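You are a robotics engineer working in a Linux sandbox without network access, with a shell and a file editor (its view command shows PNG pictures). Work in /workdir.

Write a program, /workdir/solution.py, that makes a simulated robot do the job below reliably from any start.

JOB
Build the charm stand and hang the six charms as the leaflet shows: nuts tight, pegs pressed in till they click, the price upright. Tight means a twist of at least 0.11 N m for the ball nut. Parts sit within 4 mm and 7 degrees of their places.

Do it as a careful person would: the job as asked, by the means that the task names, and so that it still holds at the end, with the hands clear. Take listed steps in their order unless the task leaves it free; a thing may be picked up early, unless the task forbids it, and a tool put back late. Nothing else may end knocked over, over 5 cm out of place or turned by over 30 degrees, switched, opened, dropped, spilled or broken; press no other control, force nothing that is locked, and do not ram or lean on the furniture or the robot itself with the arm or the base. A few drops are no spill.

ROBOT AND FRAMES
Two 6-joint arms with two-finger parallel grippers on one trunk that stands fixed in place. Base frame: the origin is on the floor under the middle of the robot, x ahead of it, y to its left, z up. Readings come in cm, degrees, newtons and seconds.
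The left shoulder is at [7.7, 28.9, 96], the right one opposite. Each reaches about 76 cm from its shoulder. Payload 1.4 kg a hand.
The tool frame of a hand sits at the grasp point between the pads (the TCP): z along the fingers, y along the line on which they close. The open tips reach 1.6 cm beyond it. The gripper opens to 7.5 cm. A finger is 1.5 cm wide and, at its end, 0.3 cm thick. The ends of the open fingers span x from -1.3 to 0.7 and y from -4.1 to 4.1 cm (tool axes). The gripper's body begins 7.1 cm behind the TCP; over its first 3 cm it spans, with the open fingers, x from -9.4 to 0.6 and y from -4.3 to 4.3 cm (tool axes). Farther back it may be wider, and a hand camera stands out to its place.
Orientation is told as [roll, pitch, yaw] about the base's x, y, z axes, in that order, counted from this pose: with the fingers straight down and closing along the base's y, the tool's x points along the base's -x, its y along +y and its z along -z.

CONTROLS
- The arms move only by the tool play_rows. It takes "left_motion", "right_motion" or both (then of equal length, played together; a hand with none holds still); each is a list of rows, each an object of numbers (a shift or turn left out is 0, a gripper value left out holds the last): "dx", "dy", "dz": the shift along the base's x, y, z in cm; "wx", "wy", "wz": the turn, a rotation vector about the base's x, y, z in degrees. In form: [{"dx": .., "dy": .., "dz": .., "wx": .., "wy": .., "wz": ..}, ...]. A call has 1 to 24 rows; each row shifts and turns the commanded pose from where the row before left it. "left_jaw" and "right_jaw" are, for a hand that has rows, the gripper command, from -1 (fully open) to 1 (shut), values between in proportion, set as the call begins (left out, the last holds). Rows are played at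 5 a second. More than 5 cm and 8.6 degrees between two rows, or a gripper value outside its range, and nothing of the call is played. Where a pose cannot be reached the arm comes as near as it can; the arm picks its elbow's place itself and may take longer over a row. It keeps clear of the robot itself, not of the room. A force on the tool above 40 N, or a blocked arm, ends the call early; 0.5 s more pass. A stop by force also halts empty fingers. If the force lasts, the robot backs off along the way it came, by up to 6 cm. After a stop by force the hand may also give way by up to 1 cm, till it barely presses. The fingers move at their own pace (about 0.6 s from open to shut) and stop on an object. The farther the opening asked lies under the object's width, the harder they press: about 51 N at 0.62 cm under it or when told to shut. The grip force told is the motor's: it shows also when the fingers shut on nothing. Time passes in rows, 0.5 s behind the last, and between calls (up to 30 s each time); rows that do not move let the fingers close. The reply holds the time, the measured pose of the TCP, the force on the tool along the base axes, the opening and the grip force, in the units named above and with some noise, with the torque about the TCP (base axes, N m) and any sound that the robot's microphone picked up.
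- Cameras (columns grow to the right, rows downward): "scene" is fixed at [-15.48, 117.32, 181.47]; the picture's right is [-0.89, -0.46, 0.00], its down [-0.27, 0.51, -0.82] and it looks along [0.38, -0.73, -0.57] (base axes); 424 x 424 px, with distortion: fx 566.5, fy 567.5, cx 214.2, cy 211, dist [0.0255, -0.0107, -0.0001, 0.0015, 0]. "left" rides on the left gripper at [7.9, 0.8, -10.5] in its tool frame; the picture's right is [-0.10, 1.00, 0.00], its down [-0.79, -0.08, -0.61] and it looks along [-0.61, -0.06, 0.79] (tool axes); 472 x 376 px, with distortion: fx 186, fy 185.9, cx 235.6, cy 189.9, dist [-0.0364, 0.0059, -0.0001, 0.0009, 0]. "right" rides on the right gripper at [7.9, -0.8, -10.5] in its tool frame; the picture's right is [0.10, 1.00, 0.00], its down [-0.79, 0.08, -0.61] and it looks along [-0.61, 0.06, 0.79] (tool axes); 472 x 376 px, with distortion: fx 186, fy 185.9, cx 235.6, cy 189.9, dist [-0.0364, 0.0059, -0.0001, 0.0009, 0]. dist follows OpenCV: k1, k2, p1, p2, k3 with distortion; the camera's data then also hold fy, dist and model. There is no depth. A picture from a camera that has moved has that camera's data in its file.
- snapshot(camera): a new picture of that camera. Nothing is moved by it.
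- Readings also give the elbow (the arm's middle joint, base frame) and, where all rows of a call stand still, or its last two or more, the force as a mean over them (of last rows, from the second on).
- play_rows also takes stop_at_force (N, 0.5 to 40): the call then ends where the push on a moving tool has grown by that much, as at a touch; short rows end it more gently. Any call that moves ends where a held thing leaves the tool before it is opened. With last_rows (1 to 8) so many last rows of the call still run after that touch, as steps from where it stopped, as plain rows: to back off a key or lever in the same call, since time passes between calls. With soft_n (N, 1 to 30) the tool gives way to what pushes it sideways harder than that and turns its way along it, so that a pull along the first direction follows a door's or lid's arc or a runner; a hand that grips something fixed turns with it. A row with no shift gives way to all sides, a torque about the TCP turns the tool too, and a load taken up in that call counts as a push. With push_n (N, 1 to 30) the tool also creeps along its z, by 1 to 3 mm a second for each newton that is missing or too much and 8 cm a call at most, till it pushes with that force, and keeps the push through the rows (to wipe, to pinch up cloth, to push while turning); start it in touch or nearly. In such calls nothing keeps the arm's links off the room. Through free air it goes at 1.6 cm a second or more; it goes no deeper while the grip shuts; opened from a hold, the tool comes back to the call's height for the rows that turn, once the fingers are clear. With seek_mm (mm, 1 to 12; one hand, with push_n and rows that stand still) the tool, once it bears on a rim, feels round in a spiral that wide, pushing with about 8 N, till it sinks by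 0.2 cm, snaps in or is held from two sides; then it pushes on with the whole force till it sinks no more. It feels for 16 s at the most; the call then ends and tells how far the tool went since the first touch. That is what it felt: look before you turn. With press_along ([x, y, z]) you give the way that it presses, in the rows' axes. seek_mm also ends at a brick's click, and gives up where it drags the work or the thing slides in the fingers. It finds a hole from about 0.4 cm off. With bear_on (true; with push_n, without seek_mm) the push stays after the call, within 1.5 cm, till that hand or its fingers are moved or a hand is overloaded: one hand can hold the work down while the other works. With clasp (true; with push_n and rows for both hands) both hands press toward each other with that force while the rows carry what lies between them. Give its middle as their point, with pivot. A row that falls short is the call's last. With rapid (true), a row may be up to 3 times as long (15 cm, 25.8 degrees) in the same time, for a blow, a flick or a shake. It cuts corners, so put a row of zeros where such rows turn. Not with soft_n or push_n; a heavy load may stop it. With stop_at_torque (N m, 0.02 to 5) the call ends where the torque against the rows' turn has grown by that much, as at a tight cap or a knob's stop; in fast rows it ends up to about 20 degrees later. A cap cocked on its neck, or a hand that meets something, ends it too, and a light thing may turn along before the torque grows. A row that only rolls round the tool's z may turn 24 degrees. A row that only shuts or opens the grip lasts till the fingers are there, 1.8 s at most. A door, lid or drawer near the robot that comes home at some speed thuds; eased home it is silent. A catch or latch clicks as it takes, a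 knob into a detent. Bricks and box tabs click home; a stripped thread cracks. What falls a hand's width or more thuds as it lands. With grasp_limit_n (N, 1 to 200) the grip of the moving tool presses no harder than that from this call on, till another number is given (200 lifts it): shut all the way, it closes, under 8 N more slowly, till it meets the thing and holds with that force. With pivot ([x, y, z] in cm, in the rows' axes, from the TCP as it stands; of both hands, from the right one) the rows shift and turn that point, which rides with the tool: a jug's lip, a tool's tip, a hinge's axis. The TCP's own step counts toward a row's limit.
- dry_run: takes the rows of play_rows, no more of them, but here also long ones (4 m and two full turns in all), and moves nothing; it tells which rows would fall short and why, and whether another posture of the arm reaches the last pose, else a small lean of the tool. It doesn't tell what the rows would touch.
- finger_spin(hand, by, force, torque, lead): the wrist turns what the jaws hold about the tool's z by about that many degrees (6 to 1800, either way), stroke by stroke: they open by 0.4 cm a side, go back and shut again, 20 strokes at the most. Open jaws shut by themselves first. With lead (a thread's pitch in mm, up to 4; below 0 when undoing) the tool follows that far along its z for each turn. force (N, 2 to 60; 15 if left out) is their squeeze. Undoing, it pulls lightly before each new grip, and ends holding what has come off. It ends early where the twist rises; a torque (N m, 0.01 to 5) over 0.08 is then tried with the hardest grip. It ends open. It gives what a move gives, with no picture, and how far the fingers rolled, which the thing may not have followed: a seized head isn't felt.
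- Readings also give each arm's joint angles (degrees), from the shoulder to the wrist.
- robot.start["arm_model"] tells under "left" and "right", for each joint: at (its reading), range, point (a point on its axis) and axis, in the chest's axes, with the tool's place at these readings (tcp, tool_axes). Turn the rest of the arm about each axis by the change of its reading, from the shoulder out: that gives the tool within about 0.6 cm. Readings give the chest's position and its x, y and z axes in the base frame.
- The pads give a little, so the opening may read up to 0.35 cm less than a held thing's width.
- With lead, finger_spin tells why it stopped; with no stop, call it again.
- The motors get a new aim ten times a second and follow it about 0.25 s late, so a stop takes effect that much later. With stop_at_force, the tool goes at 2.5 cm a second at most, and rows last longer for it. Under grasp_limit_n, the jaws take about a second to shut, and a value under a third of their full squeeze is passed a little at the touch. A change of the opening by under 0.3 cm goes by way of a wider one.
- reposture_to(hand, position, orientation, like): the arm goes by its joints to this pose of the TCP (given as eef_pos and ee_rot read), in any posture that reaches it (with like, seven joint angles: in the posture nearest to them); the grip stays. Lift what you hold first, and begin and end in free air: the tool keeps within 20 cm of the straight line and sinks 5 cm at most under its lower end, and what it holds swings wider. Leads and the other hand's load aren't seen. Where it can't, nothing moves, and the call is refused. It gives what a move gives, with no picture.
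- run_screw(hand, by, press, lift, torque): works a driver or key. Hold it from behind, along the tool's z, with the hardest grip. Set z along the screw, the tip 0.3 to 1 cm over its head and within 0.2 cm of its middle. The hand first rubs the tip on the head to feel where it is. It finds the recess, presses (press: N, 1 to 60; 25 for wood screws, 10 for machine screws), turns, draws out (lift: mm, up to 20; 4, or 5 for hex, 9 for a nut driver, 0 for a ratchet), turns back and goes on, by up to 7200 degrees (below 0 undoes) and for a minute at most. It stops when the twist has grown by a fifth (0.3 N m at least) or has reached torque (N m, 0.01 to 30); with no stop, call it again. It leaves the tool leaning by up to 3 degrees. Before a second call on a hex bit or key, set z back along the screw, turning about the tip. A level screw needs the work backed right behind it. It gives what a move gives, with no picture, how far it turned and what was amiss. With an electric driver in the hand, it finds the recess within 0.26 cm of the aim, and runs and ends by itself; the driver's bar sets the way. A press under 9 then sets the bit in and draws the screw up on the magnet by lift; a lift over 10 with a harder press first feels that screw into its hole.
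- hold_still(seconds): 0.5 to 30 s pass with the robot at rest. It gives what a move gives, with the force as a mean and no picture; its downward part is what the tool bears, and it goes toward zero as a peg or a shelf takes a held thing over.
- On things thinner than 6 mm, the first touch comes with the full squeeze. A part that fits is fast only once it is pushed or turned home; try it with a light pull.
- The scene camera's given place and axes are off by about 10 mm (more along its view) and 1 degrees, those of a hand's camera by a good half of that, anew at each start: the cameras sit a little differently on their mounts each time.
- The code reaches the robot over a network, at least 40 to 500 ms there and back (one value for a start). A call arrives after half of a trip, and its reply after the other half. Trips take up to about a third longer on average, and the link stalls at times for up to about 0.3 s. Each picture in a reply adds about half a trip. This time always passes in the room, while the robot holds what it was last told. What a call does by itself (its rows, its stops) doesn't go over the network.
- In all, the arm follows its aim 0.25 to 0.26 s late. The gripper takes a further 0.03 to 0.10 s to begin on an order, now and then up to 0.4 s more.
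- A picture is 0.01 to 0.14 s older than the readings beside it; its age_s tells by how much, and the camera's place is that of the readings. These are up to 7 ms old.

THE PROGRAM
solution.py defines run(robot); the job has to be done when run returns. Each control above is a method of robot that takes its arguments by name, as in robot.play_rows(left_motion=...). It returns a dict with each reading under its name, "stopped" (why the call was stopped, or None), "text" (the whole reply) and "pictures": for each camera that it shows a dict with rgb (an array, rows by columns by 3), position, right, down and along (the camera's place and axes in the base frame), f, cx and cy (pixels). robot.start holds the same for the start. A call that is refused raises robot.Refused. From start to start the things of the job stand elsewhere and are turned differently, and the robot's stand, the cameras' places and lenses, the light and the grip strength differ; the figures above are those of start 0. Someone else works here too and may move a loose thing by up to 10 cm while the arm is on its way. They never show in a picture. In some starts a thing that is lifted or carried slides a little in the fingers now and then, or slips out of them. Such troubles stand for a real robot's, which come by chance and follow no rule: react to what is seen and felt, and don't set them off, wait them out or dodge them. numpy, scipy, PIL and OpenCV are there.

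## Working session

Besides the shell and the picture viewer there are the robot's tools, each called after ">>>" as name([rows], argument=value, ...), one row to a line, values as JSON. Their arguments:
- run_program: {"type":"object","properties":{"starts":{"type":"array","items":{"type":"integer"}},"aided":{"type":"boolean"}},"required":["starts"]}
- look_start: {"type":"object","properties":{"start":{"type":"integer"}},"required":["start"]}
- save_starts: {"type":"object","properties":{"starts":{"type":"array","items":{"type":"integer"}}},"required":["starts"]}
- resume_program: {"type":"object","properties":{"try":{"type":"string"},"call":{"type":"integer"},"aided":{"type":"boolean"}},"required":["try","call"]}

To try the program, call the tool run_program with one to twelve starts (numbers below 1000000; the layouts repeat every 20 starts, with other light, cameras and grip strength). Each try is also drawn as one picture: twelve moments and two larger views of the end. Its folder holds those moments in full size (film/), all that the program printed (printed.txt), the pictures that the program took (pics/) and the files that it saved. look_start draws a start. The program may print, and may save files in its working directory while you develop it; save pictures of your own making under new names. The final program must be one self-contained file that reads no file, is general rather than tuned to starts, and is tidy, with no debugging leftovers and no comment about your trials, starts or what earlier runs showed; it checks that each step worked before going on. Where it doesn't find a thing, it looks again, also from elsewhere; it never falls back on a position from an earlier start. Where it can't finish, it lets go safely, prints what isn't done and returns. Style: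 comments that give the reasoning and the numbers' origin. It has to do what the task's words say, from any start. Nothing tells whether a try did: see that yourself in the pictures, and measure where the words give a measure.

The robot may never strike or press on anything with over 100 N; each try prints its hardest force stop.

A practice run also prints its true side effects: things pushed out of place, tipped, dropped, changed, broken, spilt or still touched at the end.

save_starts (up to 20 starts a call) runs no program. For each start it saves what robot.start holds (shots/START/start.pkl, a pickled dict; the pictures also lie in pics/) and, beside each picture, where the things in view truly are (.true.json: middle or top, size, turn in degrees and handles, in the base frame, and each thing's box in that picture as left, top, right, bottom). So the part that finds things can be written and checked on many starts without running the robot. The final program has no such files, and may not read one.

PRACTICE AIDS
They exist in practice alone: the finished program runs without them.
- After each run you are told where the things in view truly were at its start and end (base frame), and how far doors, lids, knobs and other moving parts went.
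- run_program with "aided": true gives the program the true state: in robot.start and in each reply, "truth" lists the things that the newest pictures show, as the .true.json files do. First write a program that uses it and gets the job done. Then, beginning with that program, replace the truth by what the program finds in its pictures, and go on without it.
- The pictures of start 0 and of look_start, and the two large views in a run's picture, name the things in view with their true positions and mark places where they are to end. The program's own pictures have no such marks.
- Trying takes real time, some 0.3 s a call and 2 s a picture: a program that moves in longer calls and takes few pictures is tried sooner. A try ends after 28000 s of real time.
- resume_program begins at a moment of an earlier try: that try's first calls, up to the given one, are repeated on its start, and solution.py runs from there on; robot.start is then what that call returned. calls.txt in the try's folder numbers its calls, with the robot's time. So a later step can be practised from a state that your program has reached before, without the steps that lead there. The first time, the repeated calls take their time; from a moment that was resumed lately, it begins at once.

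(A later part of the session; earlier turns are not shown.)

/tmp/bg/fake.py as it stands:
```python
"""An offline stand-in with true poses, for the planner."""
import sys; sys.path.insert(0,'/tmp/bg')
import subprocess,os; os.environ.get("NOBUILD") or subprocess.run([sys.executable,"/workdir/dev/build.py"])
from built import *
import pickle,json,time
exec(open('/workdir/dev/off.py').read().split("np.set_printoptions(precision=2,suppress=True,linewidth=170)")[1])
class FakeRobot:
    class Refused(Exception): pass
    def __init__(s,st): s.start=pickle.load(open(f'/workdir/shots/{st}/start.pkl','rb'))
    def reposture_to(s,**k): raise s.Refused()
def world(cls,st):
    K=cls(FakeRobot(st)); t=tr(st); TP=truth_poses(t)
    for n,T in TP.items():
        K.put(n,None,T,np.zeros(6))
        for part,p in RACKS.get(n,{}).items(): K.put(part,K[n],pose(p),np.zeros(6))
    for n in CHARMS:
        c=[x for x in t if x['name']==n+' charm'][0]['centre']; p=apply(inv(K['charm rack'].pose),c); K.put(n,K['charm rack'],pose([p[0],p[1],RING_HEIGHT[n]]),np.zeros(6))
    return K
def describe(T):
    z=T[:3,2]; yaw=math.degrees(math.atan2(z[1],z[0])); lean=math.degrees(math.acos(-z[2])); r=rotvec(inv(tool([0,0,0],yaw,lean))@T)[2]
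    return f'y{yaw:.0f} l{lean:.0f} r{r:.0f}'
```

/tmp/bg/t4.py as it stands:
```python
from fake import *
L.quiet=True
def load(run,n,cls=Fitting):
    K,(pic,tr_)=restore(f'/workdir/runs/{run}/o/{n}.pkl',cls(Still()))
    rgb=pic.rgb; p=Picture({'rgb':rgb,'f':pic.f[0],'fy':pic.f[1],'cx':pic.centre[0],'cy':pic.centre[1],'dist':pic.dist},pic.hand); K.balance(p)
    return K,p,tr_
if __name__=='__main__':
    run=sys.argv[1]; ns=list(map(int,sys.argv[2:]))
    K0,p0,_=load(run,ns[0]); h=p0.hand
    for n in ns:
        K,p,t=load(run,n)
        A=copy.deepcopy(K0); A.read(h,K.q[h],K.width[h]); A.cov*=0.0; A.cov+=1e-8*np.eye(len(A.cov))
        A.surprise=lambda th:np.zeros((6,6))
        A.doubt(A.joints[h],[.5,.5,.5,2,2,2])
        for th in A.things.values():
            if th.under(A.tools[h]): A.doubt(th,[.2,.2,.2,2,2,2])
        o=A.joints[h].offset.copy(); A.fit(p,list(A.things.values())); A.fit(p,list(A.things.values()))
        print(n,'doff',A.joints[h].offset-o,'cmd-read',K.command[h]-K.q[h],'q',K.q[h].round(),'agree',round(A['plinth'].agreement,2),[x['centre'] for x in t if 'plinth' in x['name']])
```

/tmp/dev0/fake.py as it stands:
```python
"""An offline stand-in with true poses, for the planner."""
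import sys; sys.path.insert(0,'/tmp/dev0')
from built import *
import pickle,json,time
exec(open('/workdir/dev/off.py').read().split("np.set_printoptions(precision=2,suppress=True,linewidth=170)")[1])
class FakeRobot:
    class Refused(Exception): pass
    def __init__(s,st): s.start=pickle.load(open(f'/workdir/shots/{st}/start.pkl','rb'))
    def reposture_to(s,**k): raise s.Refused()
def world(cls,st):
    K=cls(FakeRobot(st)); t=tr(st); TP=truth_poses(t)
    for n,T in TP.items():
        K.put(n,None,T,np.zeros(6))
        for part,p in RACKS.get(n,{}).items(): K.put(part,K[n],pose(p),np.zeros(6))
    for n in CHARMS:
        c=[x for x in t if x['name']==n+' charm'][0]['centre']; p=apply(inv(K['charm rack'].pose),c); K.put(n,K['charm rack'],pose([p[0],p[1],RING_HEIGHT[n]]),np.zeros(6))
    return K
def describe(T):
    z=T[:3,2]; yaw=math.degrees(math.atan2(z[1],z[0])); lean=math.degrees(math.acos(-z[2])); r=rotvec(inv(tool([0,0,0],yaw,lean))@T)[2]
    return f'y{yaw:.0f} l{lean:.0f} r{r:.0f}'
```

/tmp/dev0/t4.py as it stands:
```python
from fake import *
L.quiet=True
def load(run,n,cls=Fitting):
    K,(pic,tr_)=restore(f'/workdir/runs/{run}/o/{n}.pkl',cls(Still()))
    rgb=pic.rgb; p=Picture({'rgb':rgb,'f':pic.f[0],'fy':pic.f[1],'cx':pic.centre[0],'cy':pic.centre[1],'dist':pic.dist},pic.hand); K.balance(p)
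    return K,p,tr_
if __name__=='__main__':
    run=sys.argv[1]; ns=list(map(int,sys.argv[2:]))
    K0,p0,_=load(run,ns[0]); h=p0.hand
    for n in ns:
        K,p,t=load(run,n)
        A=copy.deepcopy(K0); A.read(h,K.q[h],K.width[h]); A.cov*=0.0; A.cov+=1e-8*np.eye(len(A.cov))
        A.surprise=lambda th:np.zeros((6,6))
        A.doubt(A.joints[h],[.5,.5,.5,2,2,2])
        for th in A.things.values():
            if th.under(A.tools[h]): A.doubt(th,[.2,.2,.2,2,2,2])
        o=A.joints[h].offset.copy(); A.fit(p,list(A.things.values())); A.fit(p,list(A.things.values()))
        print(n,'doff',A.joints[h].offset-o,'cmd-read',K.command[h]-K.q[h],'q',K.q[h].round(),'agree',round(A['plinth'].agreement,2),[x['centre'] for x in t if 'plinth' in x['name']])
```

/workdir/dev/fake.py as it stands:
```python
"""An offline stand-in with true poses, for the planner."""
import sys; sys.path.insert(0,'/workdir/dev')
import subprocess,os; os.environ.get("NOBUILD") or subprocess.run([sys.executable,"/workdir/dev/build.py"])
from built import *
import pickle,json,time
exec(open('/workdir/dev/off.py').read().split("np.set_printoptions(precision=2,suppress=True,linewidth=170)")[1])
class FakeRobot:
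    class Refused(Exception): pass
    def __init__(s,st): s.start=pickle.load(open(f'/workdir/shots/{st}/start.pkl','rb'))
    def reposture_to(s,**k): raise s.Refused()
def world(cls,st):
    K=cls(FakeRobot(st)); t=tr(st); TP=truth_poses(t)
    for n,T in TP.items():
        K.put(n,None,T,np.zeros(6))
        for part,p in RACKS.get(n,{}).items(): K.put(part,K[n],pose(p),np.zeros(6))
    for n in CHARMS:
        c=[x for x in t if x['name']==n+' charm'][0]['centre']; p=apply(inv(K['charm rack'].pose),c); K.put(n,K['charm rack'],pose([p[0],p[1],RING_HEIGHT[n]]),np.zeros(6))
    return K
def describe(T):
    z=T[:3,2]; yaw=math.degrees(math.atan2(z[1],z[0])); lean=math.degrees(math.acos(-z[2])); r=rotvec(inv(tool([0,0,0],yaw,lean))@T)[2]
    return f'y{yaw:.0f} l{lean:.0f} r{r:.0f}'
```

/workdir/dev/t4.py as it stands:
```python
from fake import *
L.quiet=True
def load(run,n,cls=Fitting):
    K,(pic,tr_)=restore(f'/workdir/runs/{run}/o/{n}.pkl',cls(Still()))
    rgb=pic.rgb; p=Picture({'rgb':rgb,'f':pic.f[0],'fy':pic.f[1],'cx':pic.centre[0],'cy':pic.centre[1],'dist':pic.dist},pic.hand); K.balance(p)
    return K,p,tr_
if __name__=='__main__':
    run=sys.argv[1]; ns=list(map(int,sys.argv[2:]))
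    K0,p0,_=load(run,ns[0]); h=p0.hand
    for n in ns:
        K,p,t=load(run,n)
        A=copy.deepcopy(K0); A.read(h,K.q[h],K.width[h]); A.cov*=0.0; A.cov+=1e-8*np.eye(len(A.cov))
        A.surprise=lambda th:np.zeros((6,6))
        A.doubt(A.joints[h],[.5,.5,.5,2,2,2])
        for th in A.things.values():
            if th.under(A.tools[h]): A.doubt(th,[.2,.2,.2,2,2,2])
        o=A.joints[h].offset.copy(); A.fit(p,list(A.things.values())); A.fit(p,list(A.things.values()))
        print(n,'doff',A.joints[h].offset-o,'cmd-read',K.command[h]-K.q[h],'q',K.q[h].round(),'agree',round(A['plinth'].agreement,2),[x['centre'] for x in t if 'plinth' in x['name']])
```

```bash
cd /workdir; python3 - <<'E'
import cv2,numpy as np,sys
sys.path.insert(0,'dev')
import os; os.environ['NOBUILD']='1'
from t4 import *
ims=[]
for run,n in [('044_start33',14),('044_start33',51),('044_start33',53),('044_start26',35),('044_start26',68),('044_start28',14),('044_start28',15),('044_start26',15),('044_start28',59)]:
    K,p,t=load(run,n,Job); im=(p.rgb[::-1,::-1,::-1]*255).astype(np.uint8).copy(); cv2.putText(im,f'{run[-2:]} {n}',(5,20),0,.7,(0,0,255),2); ims.append(im)
cv2.imwrite('v/a.png',np.vstack([np.hstack(ims[i:i+3]) for i in (0,3,6)]))
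E
```

```text
(no output)
```

View /workdir/v/a.png

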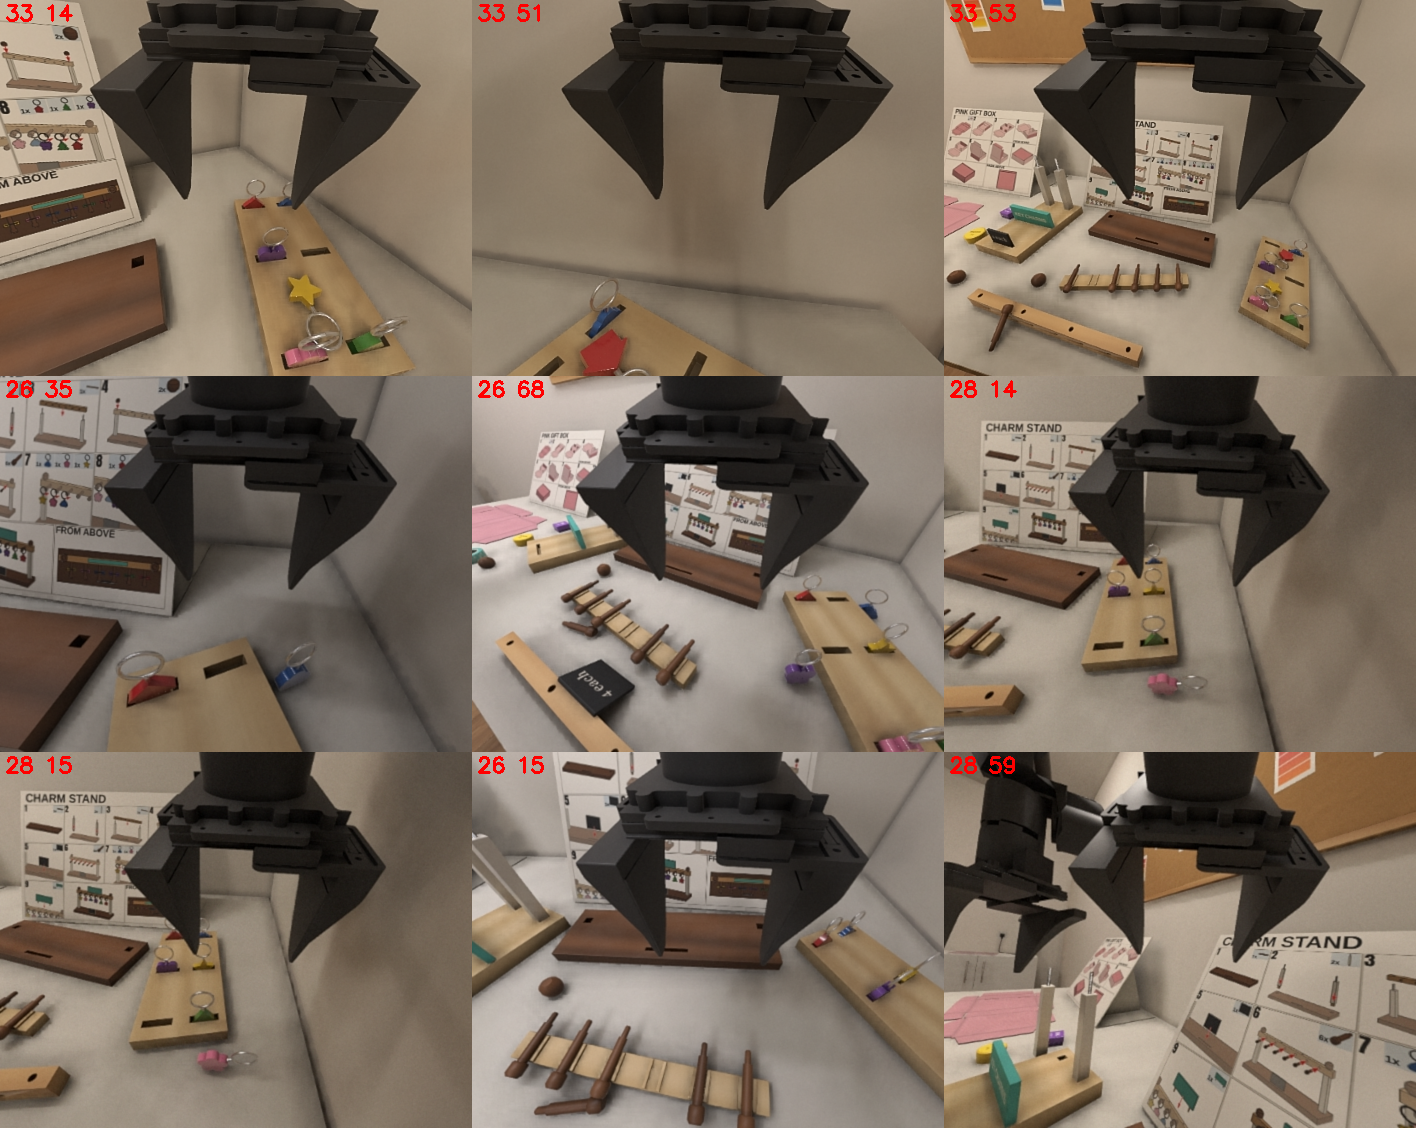

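```bash
cat /tmp/sim_a.txt; cd /workdir; sed -n '1,330p' src/40_vision.py
```

```text
== 4 calls 421 looks 266 clock 1369 cpu 293: left post: r0.5 e98 | DRAW: plinth [ 44. -39.] -52 (8.2) -> [ 41. -36.] -61 (2.5) | right post: r1.0 e127 | rail: r1.7 e69 e73 ROOM -3.35 | left nut on: r1.0 e76 | right nut on: r0.8 e109 | price: r0.8 e136 | peg 1: hole 6 peg 3 tilt 0.8 plan 99.0 FAILED no way to hold it @press_peg>fetch>chain_of hole 6 peg 2 tilt 0.8 plan 12.1 FAILED no way to hold it @press_peg>fetch>chain_of | peg 2: hole 6 peg 3 tilt 0.8 plan 99.0 FAILED no way to hold it @press_peg>fetch>chain_of hole 6 peg 3 tilt 0.8 plan 99.0 FAILED no way to hold it @press_peg>fetch>chain_of | peg 3: hole 6 peg 3 tilt 0.8 plan 99.0 FAILED no way to hold it @press_peg>fetch>chain_of hole 6 peg 4 tilt 0.8 plan 99.0 FAILED no way to hold it @press_peg>fetch>chain_of | peg 4: hole 6 peg 3 tilt 0.8 plan 99.0 FAILED no way to hold it @press_peg>fetch>chain_of hole 6 peg 0 tilt 0.8 plan 11.8 FAILED no way to hold it @press_peg>fetch>chain_of | peg 5: hole 6 peg 3 tilt 0.8 plan 99.0 FAILED no way to hold it @press_peg>fetch>chain_of hole 6 peg 0 tilt 0.8 plan 11.9 FAILED no way to hold it @press_peg>fetch>chain_of | peg 6: hole 6 peg 3 tilt 0.8 plan 99.0 FAILED no way to hold it @press_peg>fetch>chain_of hole 6 peg 3 tilt 0.8 plan 99.0 FAILED no way to hold it @press_peg>fetch>chain_of | star: r3.7 | flower: r0.5 ASKEW -6 | cloud: r0.3 | butterfly: r0.3 | tree: r3.0 ASKEW -12 | house: r0.3 | DRAW: the flower may hang askew | DRAW: the tree may hang askew | header: r0.2 e101
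== 2 calls 408 looks 282 clock 1395 cpu 145: left post: l0.2 e94 | right post: l0.6 HAND e113 | rail: r1.2 HAND e80 e80 | left nut on: l1.1 e72 | right nut on: r1.1 e87 | DRAW: kit rack [50. 24.] -0 (0.2) -> [48. 23.] 6 (-3.0) | price: l0.7 e71 | peg 1: hole 1 peg 0 tilt 0.8 plan 3.8 l2.6 e121 | peg 2: hole 6 peg 4 tilt 1.0 plan 3.0 l2.6 e89 | peg 3: hole 5 peg 3 tilt 0.8 plan 2.2 l2.6 e92 | peg 4: hole 4 peg 1 tilt 0.8 plan 3.0 l2.6 e102 | peg 5: hole 2 peg 5 tilt 0.8 plan 3.8 r2.6 e110 | peg 6: hole 3 peg 2 tilt 0.8 plan 4.0 r2.6 e105 | star: r0.3 | flower: r0.5 | cloud: r0.3 | butterfly: r0.3 | tree: r0.3 | house: r0.3 | header: l2.1 HAND e105
# ---------------------------------------------------------------- pictures


def sample(image, uv):
    count = uv.size // 2
    grid = np.zeros((count // 512 + 1, 512, 2), np.float32)  # remap takes no long rows
    grid.reshape(-1, 2)[:count] = uv.reshape(-1, 2)
    values = cv2.remap(image, grid, None, cv2.INTER_LINEAR, borderMode=cv2.BORDER_REPLICATE)
    return values.reshape(-1, *image.shape[2:])[:count].reshape(uv.shape[:-1] + image.shape[2:])


def likeness(tint, colour):
    """From 0 to 1: how well tints (two log ratios and lightness) fit rows of the palette."""
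    u, v, along, across, darkest, lightest = np.moveaxis(colour, -1, 0)
    size = np.hypot(u, v)
    a = ((tint[..., 0] * u + tint[..., 1] * v) / size - size) / along
    b = (tint[..., 0] * v - tint[..., 1] * u) / (size * across)
    c = np.maximum(np.maximum(darkest - tint[..., 2], tint[..., 2] - lightest), 0) / 0.12
    a *= a
    return np.exp(-0.5 * (a * a + b * b + c * c))


class Picture:
    """A hand camera's picture with its lens."""

    def __init__(self, data, hand):
        self.hand = hand
        self.rgb = np.asarray(data["rgb"], np.float32) / 255
        self.size = np.array(self.rgb.shape[1::-1])
        self.f = np.array([data["f"], data.get("fy", data["f"])])
        self.centre = np.array([data["cx"], data["cy"]])
        self.dist = np.array(data.get("dist", np.zeros(5)), float)
        log = np.log(cv2.GaussianBlur(self.rgb, (0, 0), 0.8) + 0.02)
        self.tint = np.dstack([log[..., 0] - log[..., 1], log[..., 1] - log[..., 2], log[..., 1]])
        self.maps = {}

    def project(self, Q):
        depth = np.maximum(Q[..., 2], 0.1)
        x, y = Q[..., 0] / depth, Q[..., 1] / depth
        r = np.minimum(x * x + y * y, 4)
        k1, k2, p1, p2 = self.dist[:4]
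        k = 1 + r * (k1 + k2 * r)
        uv = np.stack([x * k + 2 * p1 * x * y + p2 * (r + 2 * x * x), y * k + p1 * (r + 2 * y * y) + 2 * p2 * x * y], -1)
        return uv * self.f + self.centre

    def within(self, Q, uv, margin=4):
        return (Q[..., 2] > 2) & (uv > margin).all(-1) & (uv < self.size - 1 - margin).all(-1)

    def map(self, material):
        if material not in self.maps:
            self.maps[material] = likeness(self.tint, PALETTE[material]).astype(np.float32)
        return self.maps[material]

    def lookup(self, Q, material):
        """The likeness to a material at points in the camera's frame; 0 outside the picture."""
        uv = self.project(Q)
        return sample(self.map(material), uv) * self.within(Q, uv, 0)

    def rate(self, probes, poses):
        """For each pose in the camera's frame: the material inside an outline, less that outside it."""
        points = np.einsum("kij,nj->kni", poses[:, :3, :3], probes[:, :6].reshape(-1, 3)) + poses[:, None, :3, 3]
        points = points.reshape(len(poses), -1, 2, 3).astype(np.float32)
        total = np.zeros(len(poses))
        for material in np.unique(probes[:, 6]).astype(int):
            found = self.lookup(points[:, probes[:, 6] == material], material)
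            total += (found[..., 0] * (1 - found[..., 1])).sum(1)
        return total / len(probes)

    def steps(self, marks, uv, normal, reach):
        """Looks across each edge, reach pixels either way, for the step of colour that it should make.

        Returns each pixel's exact offset and score, and whether the edge can be seen where it should be."""
        t = np.arange(-reach - 2, reach + 3.0)
        path = uv[:, None] + t[:, None] * normal[:, None]
        side = 0.8 * normal[:, None, ::-1] * [1, -1]
        rgb = (sample(self.rgb, path) + sample(self.rgb, path + side) + sample(self.rgb, path - side)) / 3
        tint = sample(self.tint, path)
        material, kind = marks[:, 10].astype(int), marks[:, 11, None]
        like = likeness(tint, PALETTE[material][:, None])
        inside, outside = like[:, :-4], like[:, 4:]
        step = rgb[:, 2:] - rgb[:, :-2]
        size = np.linalg.norm(step, axis=2)
        before, at, after = size[:, :-2], size[:, 1:-1], size[:, 2:]
        peak = (at > before) & (at >= after)
        offset = t[2:-2] + np.where(peak, (before - after) / np.minimum(2 * (before - 2 * at + after), -1e-6), 0)
        pale = (material >= M["white"])[:, None]  # as pale as the room, so anything may lie beyond
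        fitting = np.select([kind == HOLE, kind == CREASE, pale],
                            [(0.2 + 0.8 * outside) * (step[:, 1:-1].sum(2) > 0), 0.5 * inside * outside, 0.1 + 0.9 * inside],
                            (0.05 + 0.95 * inside) * (1 - 0.9 * outside))
        middle = [reach, reach + 4]
        dark = likeness(tint[:, middle], PALETTE[M["black"]]).min(1) > 0.5
        blends = pale[:, 0] & (like[:, middle].min(1) > 0.4) & (at[:, reach] < 0.03)
        return offset, peak * fitting * at ** 2 / (at ** 2 + 0.05 ** 2), ~dark & ~blends

    def match(self, marks, uv, normal, spread):
        """Each edge's likeliest offset within about spread pixels, its weight, and whether it can be seen."""
        offset, score, visible = self.steps(marks, uv, normal, int(2.5 * spread.max()) + 1)
        score = score * np.exp(-0.5 * (offset / spread[:, None]) ** 2)
        best = np.arange(len(score)), score.argmax(1)
        return offset[best], score[best] ** 2 / (score.sum(1) + 0.05), visible


# ---------------------------------------------------------------- the estimate
# The readings are off by degrees, but mostly through a constant offset in each joint and in
# each arm's foot. One Kalman filter holds those, the cameras' seats and the pose of each thing, and is
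# corrected by the things' edges in every picture. So a held part and its hole are always
# placed by the same measure.

SLACK = np.array([0.08, 0.08, 0.08, 0.16, 0.16, 0.16])  # what constant offsets leave unexplained at the tool
ON_TABLE = np.array([1.0, 1.0, 0, 0, 0, 2.5])            # the ways in which a thing slides, per cm
IN_FINGERS = np.array([0.15, 0.02, 0.15, 0.4, 2.0, 0.4])  # and how a part settles in a grip, in the tool's axes
# Pegs slide in the grooves of their rack, and the rail sways on the loose posts.
SHIFTY = {("peg", "peg rack"): [0.6, 0, 0, 0, 0, 0], ("rail", "plinth"): [0.4, 0.25, 0.1, 0.1, 1.5, 0.8]}
# The spreads and the foot's mean pose come from a calibration of the arms by their cameras.
JOINT_OFFSETS = np.array([0.5, 0.6, 0.7, 3.0, 1.4, 3.0])
FOOT, FOOT_SPREAD = np.array([-0.35, 0, -0.05, 0, -0.85, 0]), np.array([0.3, 0.3, 0.3, 0.2, 0.5, 0])


def twist(d):
    return pose(d[:3], rot(d[3:]))


def twists(d):
    poses = np.tile(np.eye(4), (len(d), 1, 1))
    poses[:, :3, :3] = Rotation.from_rotvec(d[:, 3:], degrees=True).as_matrix()
    poses[:, :3, 3] = d[:, :3]
    return poses


def carry(T):
    """Turns a small shift and turn of a frame into those of the frame in which T is its pose."""
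    R, (x, y, z) = T[:3, :3], np.radians(T[:3, 3])
    A = np.zeros((6, 6))
    A[:3, :3] = A[3:, 3:] = R
    A[:3, 3:] = np.array([[0, -z, y], [z, 0, -x], [-y, x, 0]]) @ R
    return A


class Frame:
    """A thing, hand or camera, with its pose in its parent's frame."""

    def __init__(self, name, shape=None, parent=None, local=None):
        self.name, self.shape, self.parent = name, shape, parent
        self.local = np.eye(4) if local is None else local
        self.rows = None       # its six places in the filter
        # For edges across x and across y: how many of their points the last picture could show,
        # and how many of those were where they should be.
        self.tally = np.zeros((2, 2), int)

    @property
    def seen(self):
        return self.tally[0].sum()

    @property
    def agreement(self):
        return self.tally[1].sum() / max(self.seen, 1)

    @property
    def pose(self):
        return self.local if self.parent is None else self.parent.pose @ self.local

    def under(self, other):
        return self is other or (self.parent is not None and self.parent.under(other))

    def response(self, n):
        """How it moves, in its own axes, with each of the filter's n numbers."""
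        J = np.zeros((6, n)) if self.parent is None else carry(inv(self.local)) @ self.parent.response(n)
        if self.rows is not None:
            J[:, self.rows] += np.eye(6)
        return J

    def nudge(self, d):
        self.local = self.local @ twist(d)


def sag(q):
    """How far the arm's weight bends each joint beyond its reading, by the same calibration."""
    _, shoulder, elbow, wrist, side, _ = np.radians(q).T
    fore, lean = np.sin(shoulder + elbow - math.radians(BEND)), math.pi - shoulder - elbow - wrist
    return np.stack([0 * fore, 0.26 * np.sin(shoulder) + 0.68 * fore, -0.46 * fore, 0.59 * np.sin(lean),
                     0.47 * np.cos(lean) * np.cos(side), 0 * fore]).T


class Joints(Frame):
    """The end of an arm on its foot: its joint readings plus their offsets."""

    def __init__(self, hand, foot):
        super().__init__(hand + " joints", None, foot)
        self.hand, self.q, self.offset = hand, np.zeros(6), np.zeros(6)

    def angles(self, q):
        return q + self.offset + sag(q + self.offset)

    def links(self, q):
        """Like chain, but where the arm truly is at the readings q."""
        T, points, axes = chain(self.hand, self.angles(q))
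        F = self.parent.local @ pose(-arm_base(self.hand))
        return F @ T, apply(F, points), axes @ F[:3, :3].T

    def readings(self, T):
        q = posture(self.hand, pose(arm_base(self.hand)) @ inv(self.parent.local) @ T)
        return q - sag(q) - self.offset

    def read(self, q):
        self.q = q
        self.local = shifted(chain(self.hand, self.angles(q))[0], -arm_base(self.hand))

    def response(self, n):
        J = carry(inv(self.local)) @ self.parent.response(n)
        J[:, self.rows] = np.kron(np.eye(2), self.local[:3, :3].T) @ jacobian(self.hand, self.angles(self.q))
        return J

    def nudge(self, d):
        self.offset = self.offset + d
        self.read(self.q)


class Scene:
    """All that is known about where things are."""

    def __init__(self, mounts):
        self.shapes = kit_shapes()
        self.frames, self.things, self.lost = [], {}, {}
        self.cov = np.zeros((0, 0))
        self.white = {}
        self.random = np.random.default_rng(0)
        self.joints, self.tools, self.eyes, self.fingers = {}, {}, {}, {}
        palm = palm_shape()
        for hand in HANDS:
            foot = self.track(Frame(hand + " foot", None, None, pose(arm_base(hand)) @ twist(FOOT)), FOOT_SPREAD)
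            self.joints[hand] = self.track(Joints(hand, foot), JOINT_OFFSETS)
            # The foot's x makes up for the offsets in a middle pose, so that only the tool's direction is far off there.
            A = np.eye(len(self.cov))
            A[foot.rows.start, self.joints[hand].rows] = -jacobian(hand, posture(hand, tool((30, 20 * SIDE[hand], 95))))[0]
            self.cov = A @ self.cov @ A.T
            self.tools[hand] = self.track(Frame(hand, palm, self.joints[hand]), SLACK)
            self.eyes[hand] = self.track(Frame(hand + " camera", None, self.tools[hand], mounts[hand]),
                                         [0.5, 0.5, 0.8, 0.6, 0.6, 0.6])
            self.fingers[hand] = [Frame(hand + " finger", finger_shape(s), self.tools[hand]) for s in (1, -1)]

    def __getitem__(self, name):
        return self.things[name]

    def track(self, frame, spread):
        frame.rows = slice(len(self.cov), len(self.cov) + 6)
        self.cov = np.pad(self.cov, (0, 6))
        self.frames.append(frame)
        self.doubt(frame, spread)
        return frame

    def doubt(self, frame, spread):
        self.cov[frame.rows, frame.rows] += np.diag(np.square(spread))

    def put(self, name, parent, local, spread):
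        """Enters a thing, or gives it a new parent and pose."""
        if name not in self.things:
            shape = self.shapes.get(name) or self.shapes[kind_of(name)]
            self.things[name] = self.lost.pop(name, None) or self.track(Frame(name, shape), np.zeros(6))
        thing = self.things[name]
        thing.parent, thing.local = parent, local.copy()
        self.cov[thing.rows] = self.cov[:, thing.rows] = 0
        self.doubt(thing, spread)
        return thing

    def forget(self, name):
        """Counts a thing as lost. Its frame keeps the pose that it last had."""
        for thing in self.family(self[name]):
            thing.parent, thing.local = None, thing.pose
            self.lost[thing.name] = self.things.pop(thing.name)

    def relabel(self, name, turn):
        """Counts a symmetric part as turned in itself."""
        thing, A = self[name], carry(inv(turn))
        thing.local = thing.local @ turn
        self.cov[thing.rows] = A @ self.cov[thing.rows]
        self.cov[:, thing.rows] = self.cov[:, thing.rows] @ A.T

    def state(self):
        return self.cov.copy(), [dict(vars(frame)) for frame in self.frames]

    def restore(self, state):
        self.cov = state[0].copy()
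        for frame, fields in zip(self.frames, state[1]):
            vars(frame).update(fields)

    def fade(self, frame, home, keep):
        """Keeps only that share of how a frame differs from its home pose."""
        frame.local = between(home, frame.local, keep)
        self.cov[frame.rows] *= keep
        self.cov[:, frame.rows] *= keep

    def read(self, hand, q, width):
        """Takes new readings. The unexplained part of the error fades as the arm moves on."""
        joints, tool_frame = self.joints[hand], self.tools[hand]
        moved = norm(q - joints.q)
        keep = math.exp(-moved / 60 - 0.05 * min(moved, 1))
        joints.read(q)
        self.fade(tool_frame, np.eye(4), keep)
        self.doubt(tool_frame, SLACK * math.sqrt(1 - keep ** 2))
        self.doubt(joints, np.full(6, 0.002 * math.sqrt(moved)))
        for s, finger in zip((1, -1), self.fingers[hand]):
            finger.local = pose(s * width / 2 * Y)

    def relative(self, frame, other):
        """How frame moves against other, in other's axes, with each of the filter's numbers."""
        n = len(self.cov)
        return carry(inv(other.pose) @ frame.pose) @ frame.response(n) - other.response(n)

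    def uncertainty(self, frame, other, point=(0, 0, 0)):
        """Standard deviations, along frame's axes, of its point against other."""
        J = carry(pose(-np.asarray(point, float))) @ self.relative(other, frame)
        return np.sqrt(np.diag(J @ self.cov @ J.T))

    def bodies(self):
        return [*self.things.values(), *self.tools.values(), *self.fingers["left"], *self.fingers["right"]]

    def balance(self, pic):
        """Takes out the camera's colour cast, which the table in its first picture gives."""
        if pic.hand not in self.white:
            grid = np.stack(np.meshgrid(np.arange(30.0, 70), np.arange(-35.0, 35), [TABLE]), -1).reshape(-1, 3)
            Q = apply(inv(self.eyes[pic.hand].pose), grid)
            uv = pic.project(Q)
            tints = sample(pic.tint, uv[pic.within(Q, uv)][None])[0]
            self.white[pic.hand] = np.median(tints[tints[:, 2] > np.percentile(tints[:, 2], 55)], axis=0)
        pic.tint -= self.white[pic.hand]

    def marks(self, pic, things):
        """Points about 3 pixels apart on the visible edges: rows as from Shape.edges, and whose they are."""
        camera = self.eyes[pic.hand].pose
        to_camera = inv(camera)
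```

```bash
cd /workdir; sed -n '330,551p' src/40_vision.py
```

```text
        to_camera = inv(camera)
        rows, points = [np.zeros((0, 13))], [np.zeros((0, 3))]
        for i, thing in enumerate(things):
            T = to_camera @ thing.pose
            E = thing.shape.edges(inv(T)[:3, 3])
            Q = apply(T, E[:, :3])
            uv = pic.project(Q)
            length = np.linalg.norm(pic.project(Q + 0.01 * E[:, 3:6] @ T[:3, :3].T) - uv, axis=1) * 100 * E[:, 9]
            keep = pic.within(Q, uv) & (np.diff(np.floor(np.cumsum(np.minimum(length, 3)) / 3), prepend=0) > 0)
            keep &= Q[:, 2] > 6  # nearer than that, a millimetre is more than the search reaches
            if kind_of(thing.name) == "peg":
                # The sheen along its top would be taken for the room behind it.
                keep &= (E[:, 6:9] @ thing.pose[2, :3] < 0.6) | (np.abs(E[:, 6]) > 0.3)
            rows.append(np.column_stack([E[keep], np.full(keep.sum(), i)]))
            points.append(Q[keep])
        rows, points = np.vstack(rows), np.vstack(points)
        rays, free = unit(points), np.ones(len(rows), bool)
        for body in self.bodies():
            T = to_camera @ body.pose
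            back = inv(T)
            own = np.array([thing is body for thing in things])[rows[:, 12].astype(int)]
            gripper = body.name not in self.things
            for planes, middle, radius, opaque in body.shape.solids:
                middle = apply(T, middle)
                near = free & (np.linalg.norm(np.cross(rays, middle), axis=1) < radius + 0.3) & ~(own & gripper)
                if opaque and near.any():
                    # The gripper is taken a little larger, so that its edges aren't mistaken for a part's.
                    free[near] = ~blocked(back[:3, 3], apply(back, points[near]), planes, 0.15 if gripper else -0.02)
        return rows[free]

    def linearise(self, pic, things, marks):
        """Where the marks fall in the picture, their normals, their depth and their response.

        That is given both to a move in the camera's axes and to each of the filter's numbers."""
        eye = self.eyes[pic.hand]
        to_camera = inv(eye.pose)
        owner = marks[:, 12].astype(int)
        T = np.array([to_camera @ thing.pose for thing in things])[owner]
        Q, tangent, out = np.einsum("nij,nkj->kni", T[:, :3, :3], marks[:, :9].reshape(-1, 3, 3))
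        Q = Q + T[:, :3, 3]
        uv = pic.project(Q)
        lens = np.stack([(pic.project(Q + 0.01 * axis) - uv) * 100 for axis in np.eye(3)], -1)
        normal = unit(np.einsum("nij,nj->ni", lens, tangent)[:, ::-1] * [1, -1])
        G = np.einsum("ni,nij->nj", normal, lens)
        sign = np.where((G * out).sum(1) < 0, -1, 1)[:, None]
        G = sign * np.hstack([G, np.radians(np.cross(Q, G))])
        J = np.zeros((len(marks), len(self.cov)))
        for i in np.unique(owner):
            J[owner == i] = G[owner == i] @ self.relative(things[i], eye)
        return uv, normal * sign, Q[:, 2], G, J

    def correct(self, J, offset, weight, moved):
        """One step of the iterated filter; moved is how far the earlier steps went."""
        used = np.nonzero(J.any(0))[0]
        J, cov = J[:, used], self.cov[:, used]
        information = J.T @ (J * weight[:, None])
        gain = np.linalg.solve(np.eye(len(used)) + cov[used] @ information, cov.T).T
        total = gain @ (J.T @ (weight * offset) + information @ moved[used])
        for frame in self.frames:
            frame.nudge((total - moved)[frame.rows])
        gained = gain @ information @ cov.T
        return total, (gained + gained.T) / 2

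    def anneal(self, score, G, cov):
        """The offsets, by a move with that covariance, which put most marks on steps; and their log odds."""
        count, reach = len(G), score.shape[1] // 2
        A = G @ np.linalg.cholesky(cov + 1e-9 * np.eye(6))
        moves = self.random.normal(size=(700, 6)) * np.linspace(0, 1.6, 700)[:, None]
        for blur in (4.0, 2.6, 1.7, 1.1, 1.0):
            table = np.minimum(cv2.filter2D(score, -1, np.exp(-0.5 * (np.arange(-9.0, 10) / blur) ** 2)[None]), 1)
            columns = np.clip(np.rint(moves @ A.T).astype(int) + reach, 0, 2 * reach)
            odds = table[np.arange(count), columns].sum(1) * 0.6 / (1 + count / 120) - 0.5 * (moves ** 2).sum(1)
            best = moves[np.argsort(-odds)[:15]]
            # Steps that move the marks by about the blur, and so go far along what few marks fix.
            stride = np.linalg.cholesky(np.linalg.inv(np.eye(6) + A.T @ A * 6 / (count * blur ** 2)))
            moves = np.vstack([best, np.repeat(best, 20, 0) + self.random.normal(size=(300, 6)) @ stride.T])
        return A @ best[0], odds.max()

    def surprise(self, thing):
        """The covariance of what may happen to a thing unannounced: a push, or a slide in the fingers."""
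        if thing.parent in self.tools.values():
            A = carry(inv(thing.local)) * IN_FINGERS * 5
        elif thing.parent is None:
            A = np.kron(np.eye(2), thing.local[:3, :3].T) * ON_TABLE * 0.7
        else:
            A = np.diag(SHIFTY.get((kind_of(thing.name), thing.parent.name), np.zeros(6)))
        return A @ A.T

    def catch(self, pic, things, marks):
        """Brings the estimate near enough for a narrow search, the best seen things first.

        Each move is tried on a whole thing's edges, so that no edge is taken for its neighbour."""
        eye, owner = self.eyes[pic.hand], marks[:, 12].astype(int)
        families = [np.array([other.under(thing) for other in things])[owner] for thing in things]
        moved, told = np.zeros(len(self.cov)), np.zeros_like(self.cov)
        for thing, family in sorted(zip(things, families), key=lambda pair: -pair[1].sum()):
            own = marks[family][::max(1, math.ceil(family.sum() / 160))]
            if len(own) < 8 or thing.rows is None:
                continue
            uv, normal, _, G, J = self.linearise(pic, things, own)
            R, extra = self.relative(thing, eye), self.surprise(thing)
            covs = [R @ self.cov @ R.T, R @ self.cov @ R.T + R[:, thing.rows] @ extra @ R[:, thing.rows].T]
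            reach = 2.2 * math.sqrt(((G @ covs[1]) * G).sum(1).max())
            if reach < 3:
                continue
            score = pic.steps(own, uv, normal, int(min(reach + 4, 45)))[1]
            offset, odds = self.anneal(score, G, covs[0])
            if extra.any():
                other, other_odds = self.anneal(score, G, covs[1])
                if other_odds > odds + 4:
                    log("   surprise", thing.name, odds, other_odds, np.abs(other).max())  #D
                    self.cov[thing.rows, thing.rows] += extra
                    offset = other
            hits = pic.match(own, uv + offset[:, None] * normal, normal, np.full(len(own), 1.5))[1]
            step, gained = self.correct(J, offset, hits * (hits.mean() > 0.15) * 8 / (8 + len(own)), 0 * moved)
            moved, told = moved + step, told + gained
            self.cov -= gained
        self.cov += told
        return moved

    def fit(self, pic, things):
        """Draws the estimate onto the picture, first by a wide search and then by a narrow one."""
        for thing in things:
            thing.tally = np.zeros((2, 2), int)
        moved = self.catch(pic, things, self.marks(pic, things)) if things else None
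        marks = self.marks(pic, things) if things else []
        if len(marks) < 8:
            return
        owner = marks[:, 12].astype(int)
        # The errors along one thing's edges go together, so many points count for less each.
        crowd = 1 + np.bincount(owner)[owner] / 30
        for spread in (2.2, 1.6, 1.2, 1.0):
            uv, normal, depth, G, J = self.linearise(pic, things, marks)
            offset, weight, visible = pic.match(marks, uv, normal, np.hypot(spread, 0.04 * pic.f[0] / depth))
            variance = (0.3 ** 2 + (0.02 * pic.f[0] / depth) ** 2 + 0.1 * (spread - 1) ** 2) * crowd
            moved, gained = self.correct(J, offset, weight / variance, moved)
        self.cov -= gained
        telling = visible & (marks[:, 11] == OUTLINE)
        for i, thing in enumerate(things):
            own = telling & (owner == i)
            axes = (inv(self.eyes[pic.hand].pose) @ self.root(thing).pose)[:3, :2]
            across = np.abs(G[own, :3] @ axes).argmax(1)
            thing.tally = np.array([np.bincount(k, minlength=2) for k in (across, across[weight[own] > 0.2])])

    def probes(self, pic, things, frame, margin, most=70, eye=None):
        """Pairs of points just inside and outside the coloured outlines, in frame's axes.

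        With eye, a point in those axes, they are all taken, not only those that pic should show."""
        if eye is None:
            marks = self.marks(pic, things)
        rows = []
        for i, thing in enumerate(things):
            T = inv(frame.pose) @ thing.pose
            E = marks[marks[:, 12] == i] if eye is None else thing.shape.edges(apply(inv(T), eye))
            E = E[(E[:, 11] == OUTLINE) & (E[:, 10] < M["white"])]
            P, out = apply(T, E[:, :3]), E[:, 6:9] @ T[:3, :3].T
            rows.append(np.column_stack([P - min(margin, 0.45) * out, P + margin * out, E[:, 10], E[:, 9]]))
        rows = np.vstack(rows)
        if len(rows) > most:
            share = np.cumsum(np.ones(len(rows)) if eye is None else rows[:, 7])
            rows = rows[np.searchsorted(share, (np.arange(most) + 0.5) * share[-1] / most)]
        return rows

    def climb(self, pic, probes, start, spread, rounds=4, tries=200):
        """A random search for the best pose near start, in ever smaller steps."""
        for i in range(rounds):
            steps = self.random.normal(size=(tries, 6)) * spread * 0.55 ** i
            steps[0] = 0
            poses = start @ twists(steps)
            rating = pic.rate(probes, poses)
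            start = poses[rating.argmax()]
        return start, rating.max()

    def aim(self, pic, things):
        """Turns a camera whose direction is still vague until the known things fall into place."""
        eye = self.eyes[pic.hand]
        probes = self.probes(pic, things, eye, 0.8, 120)
        if len(probes) > 20:
            turn = self.climb(pic, probes, np.eye(4), [0, 0, 0, 4, 4, 3], 4, 700)[0]
            marks = self.marks(pic, things)
            uv, normal, _, _, J = self.linearise(pic, things, marks)
            points = np.array([apply(turn @ inv(eye.pose) @ things[int(m[12])].pose, m[:3]) for m in marks])
            offset = ((pic.project(points) - uv) * normal).sum(1)
            self.cov -= self.correct(J, offset, np.full(len(marks), 0.3 / len(marks)), np.zeros(len(self.cov)))[1]

    def seat(self, pic):
        """Finds how the camera sits on its hand from where the open fingers show."""
        eye, fingers = self.eyes[pic.hand], self.fingers[pic.hand]
        probes = self.probes(pic, fingers, eye, 0.25, 80)
        eye.local = eye.local @ inv(self.climb(pic, probes, np.eye(4), [0.6, 0.6, 0.9, 0, 0, 0], 5, 400)[0])
        self.fit(pic, fingers)
        return min(finger.agreement for finger in fingers) > 0.6

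    def root(self, thing):
        return thing if thing.parent is None else self.root(thing.parent)

    def family(self, thing):
        return [other for other in self.things.values() if other.under(thing)]

    def search(self, pic, things, places, headings):
        """The best pose on the table for things[0] and what it carries, and its rating."""
        camera = self.eyes[pic.hand].pose
        to_camera = inv(camera)
        found = []
        for angle in headings:
            eye = rot([0, 0, -angle]) @ (camera[:3, 3] - places.mean(0))
            probes = self.probes(pic, things, things[0], 1.0, 40, eye)
            poses = np.tile(flat(0, 0, angle), (len(places), 1, 1))
            poses[:, :3, 3] = places
            rating = pic.rate(probes, to_camera @ poses)
            for _ in range(max(2, 6 // len(headings))):
                i = rating.argmax()
                found.append((rating[i], poses[i]))
                rating[np.linalg.norm(places - places[i], axis=1) < 0.9] = -1
        best = None, 0.0
        for _, T in sorted(found, key=lambda f: -f[0])[:6]:
            probes = self.probes(pic, things, things[0], 0.5, 90, apply(inv(T), camera[:3, 3]))
            T, rating = self.climb(pic, probes, to_camera @ T, [0.7, 0.7, 0, 0, 0, 3 * (len(headings) > 1)], 3, 80)
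            best = max(best, (camera @ T, rating), key=lambda f: f[1])
        return best
```

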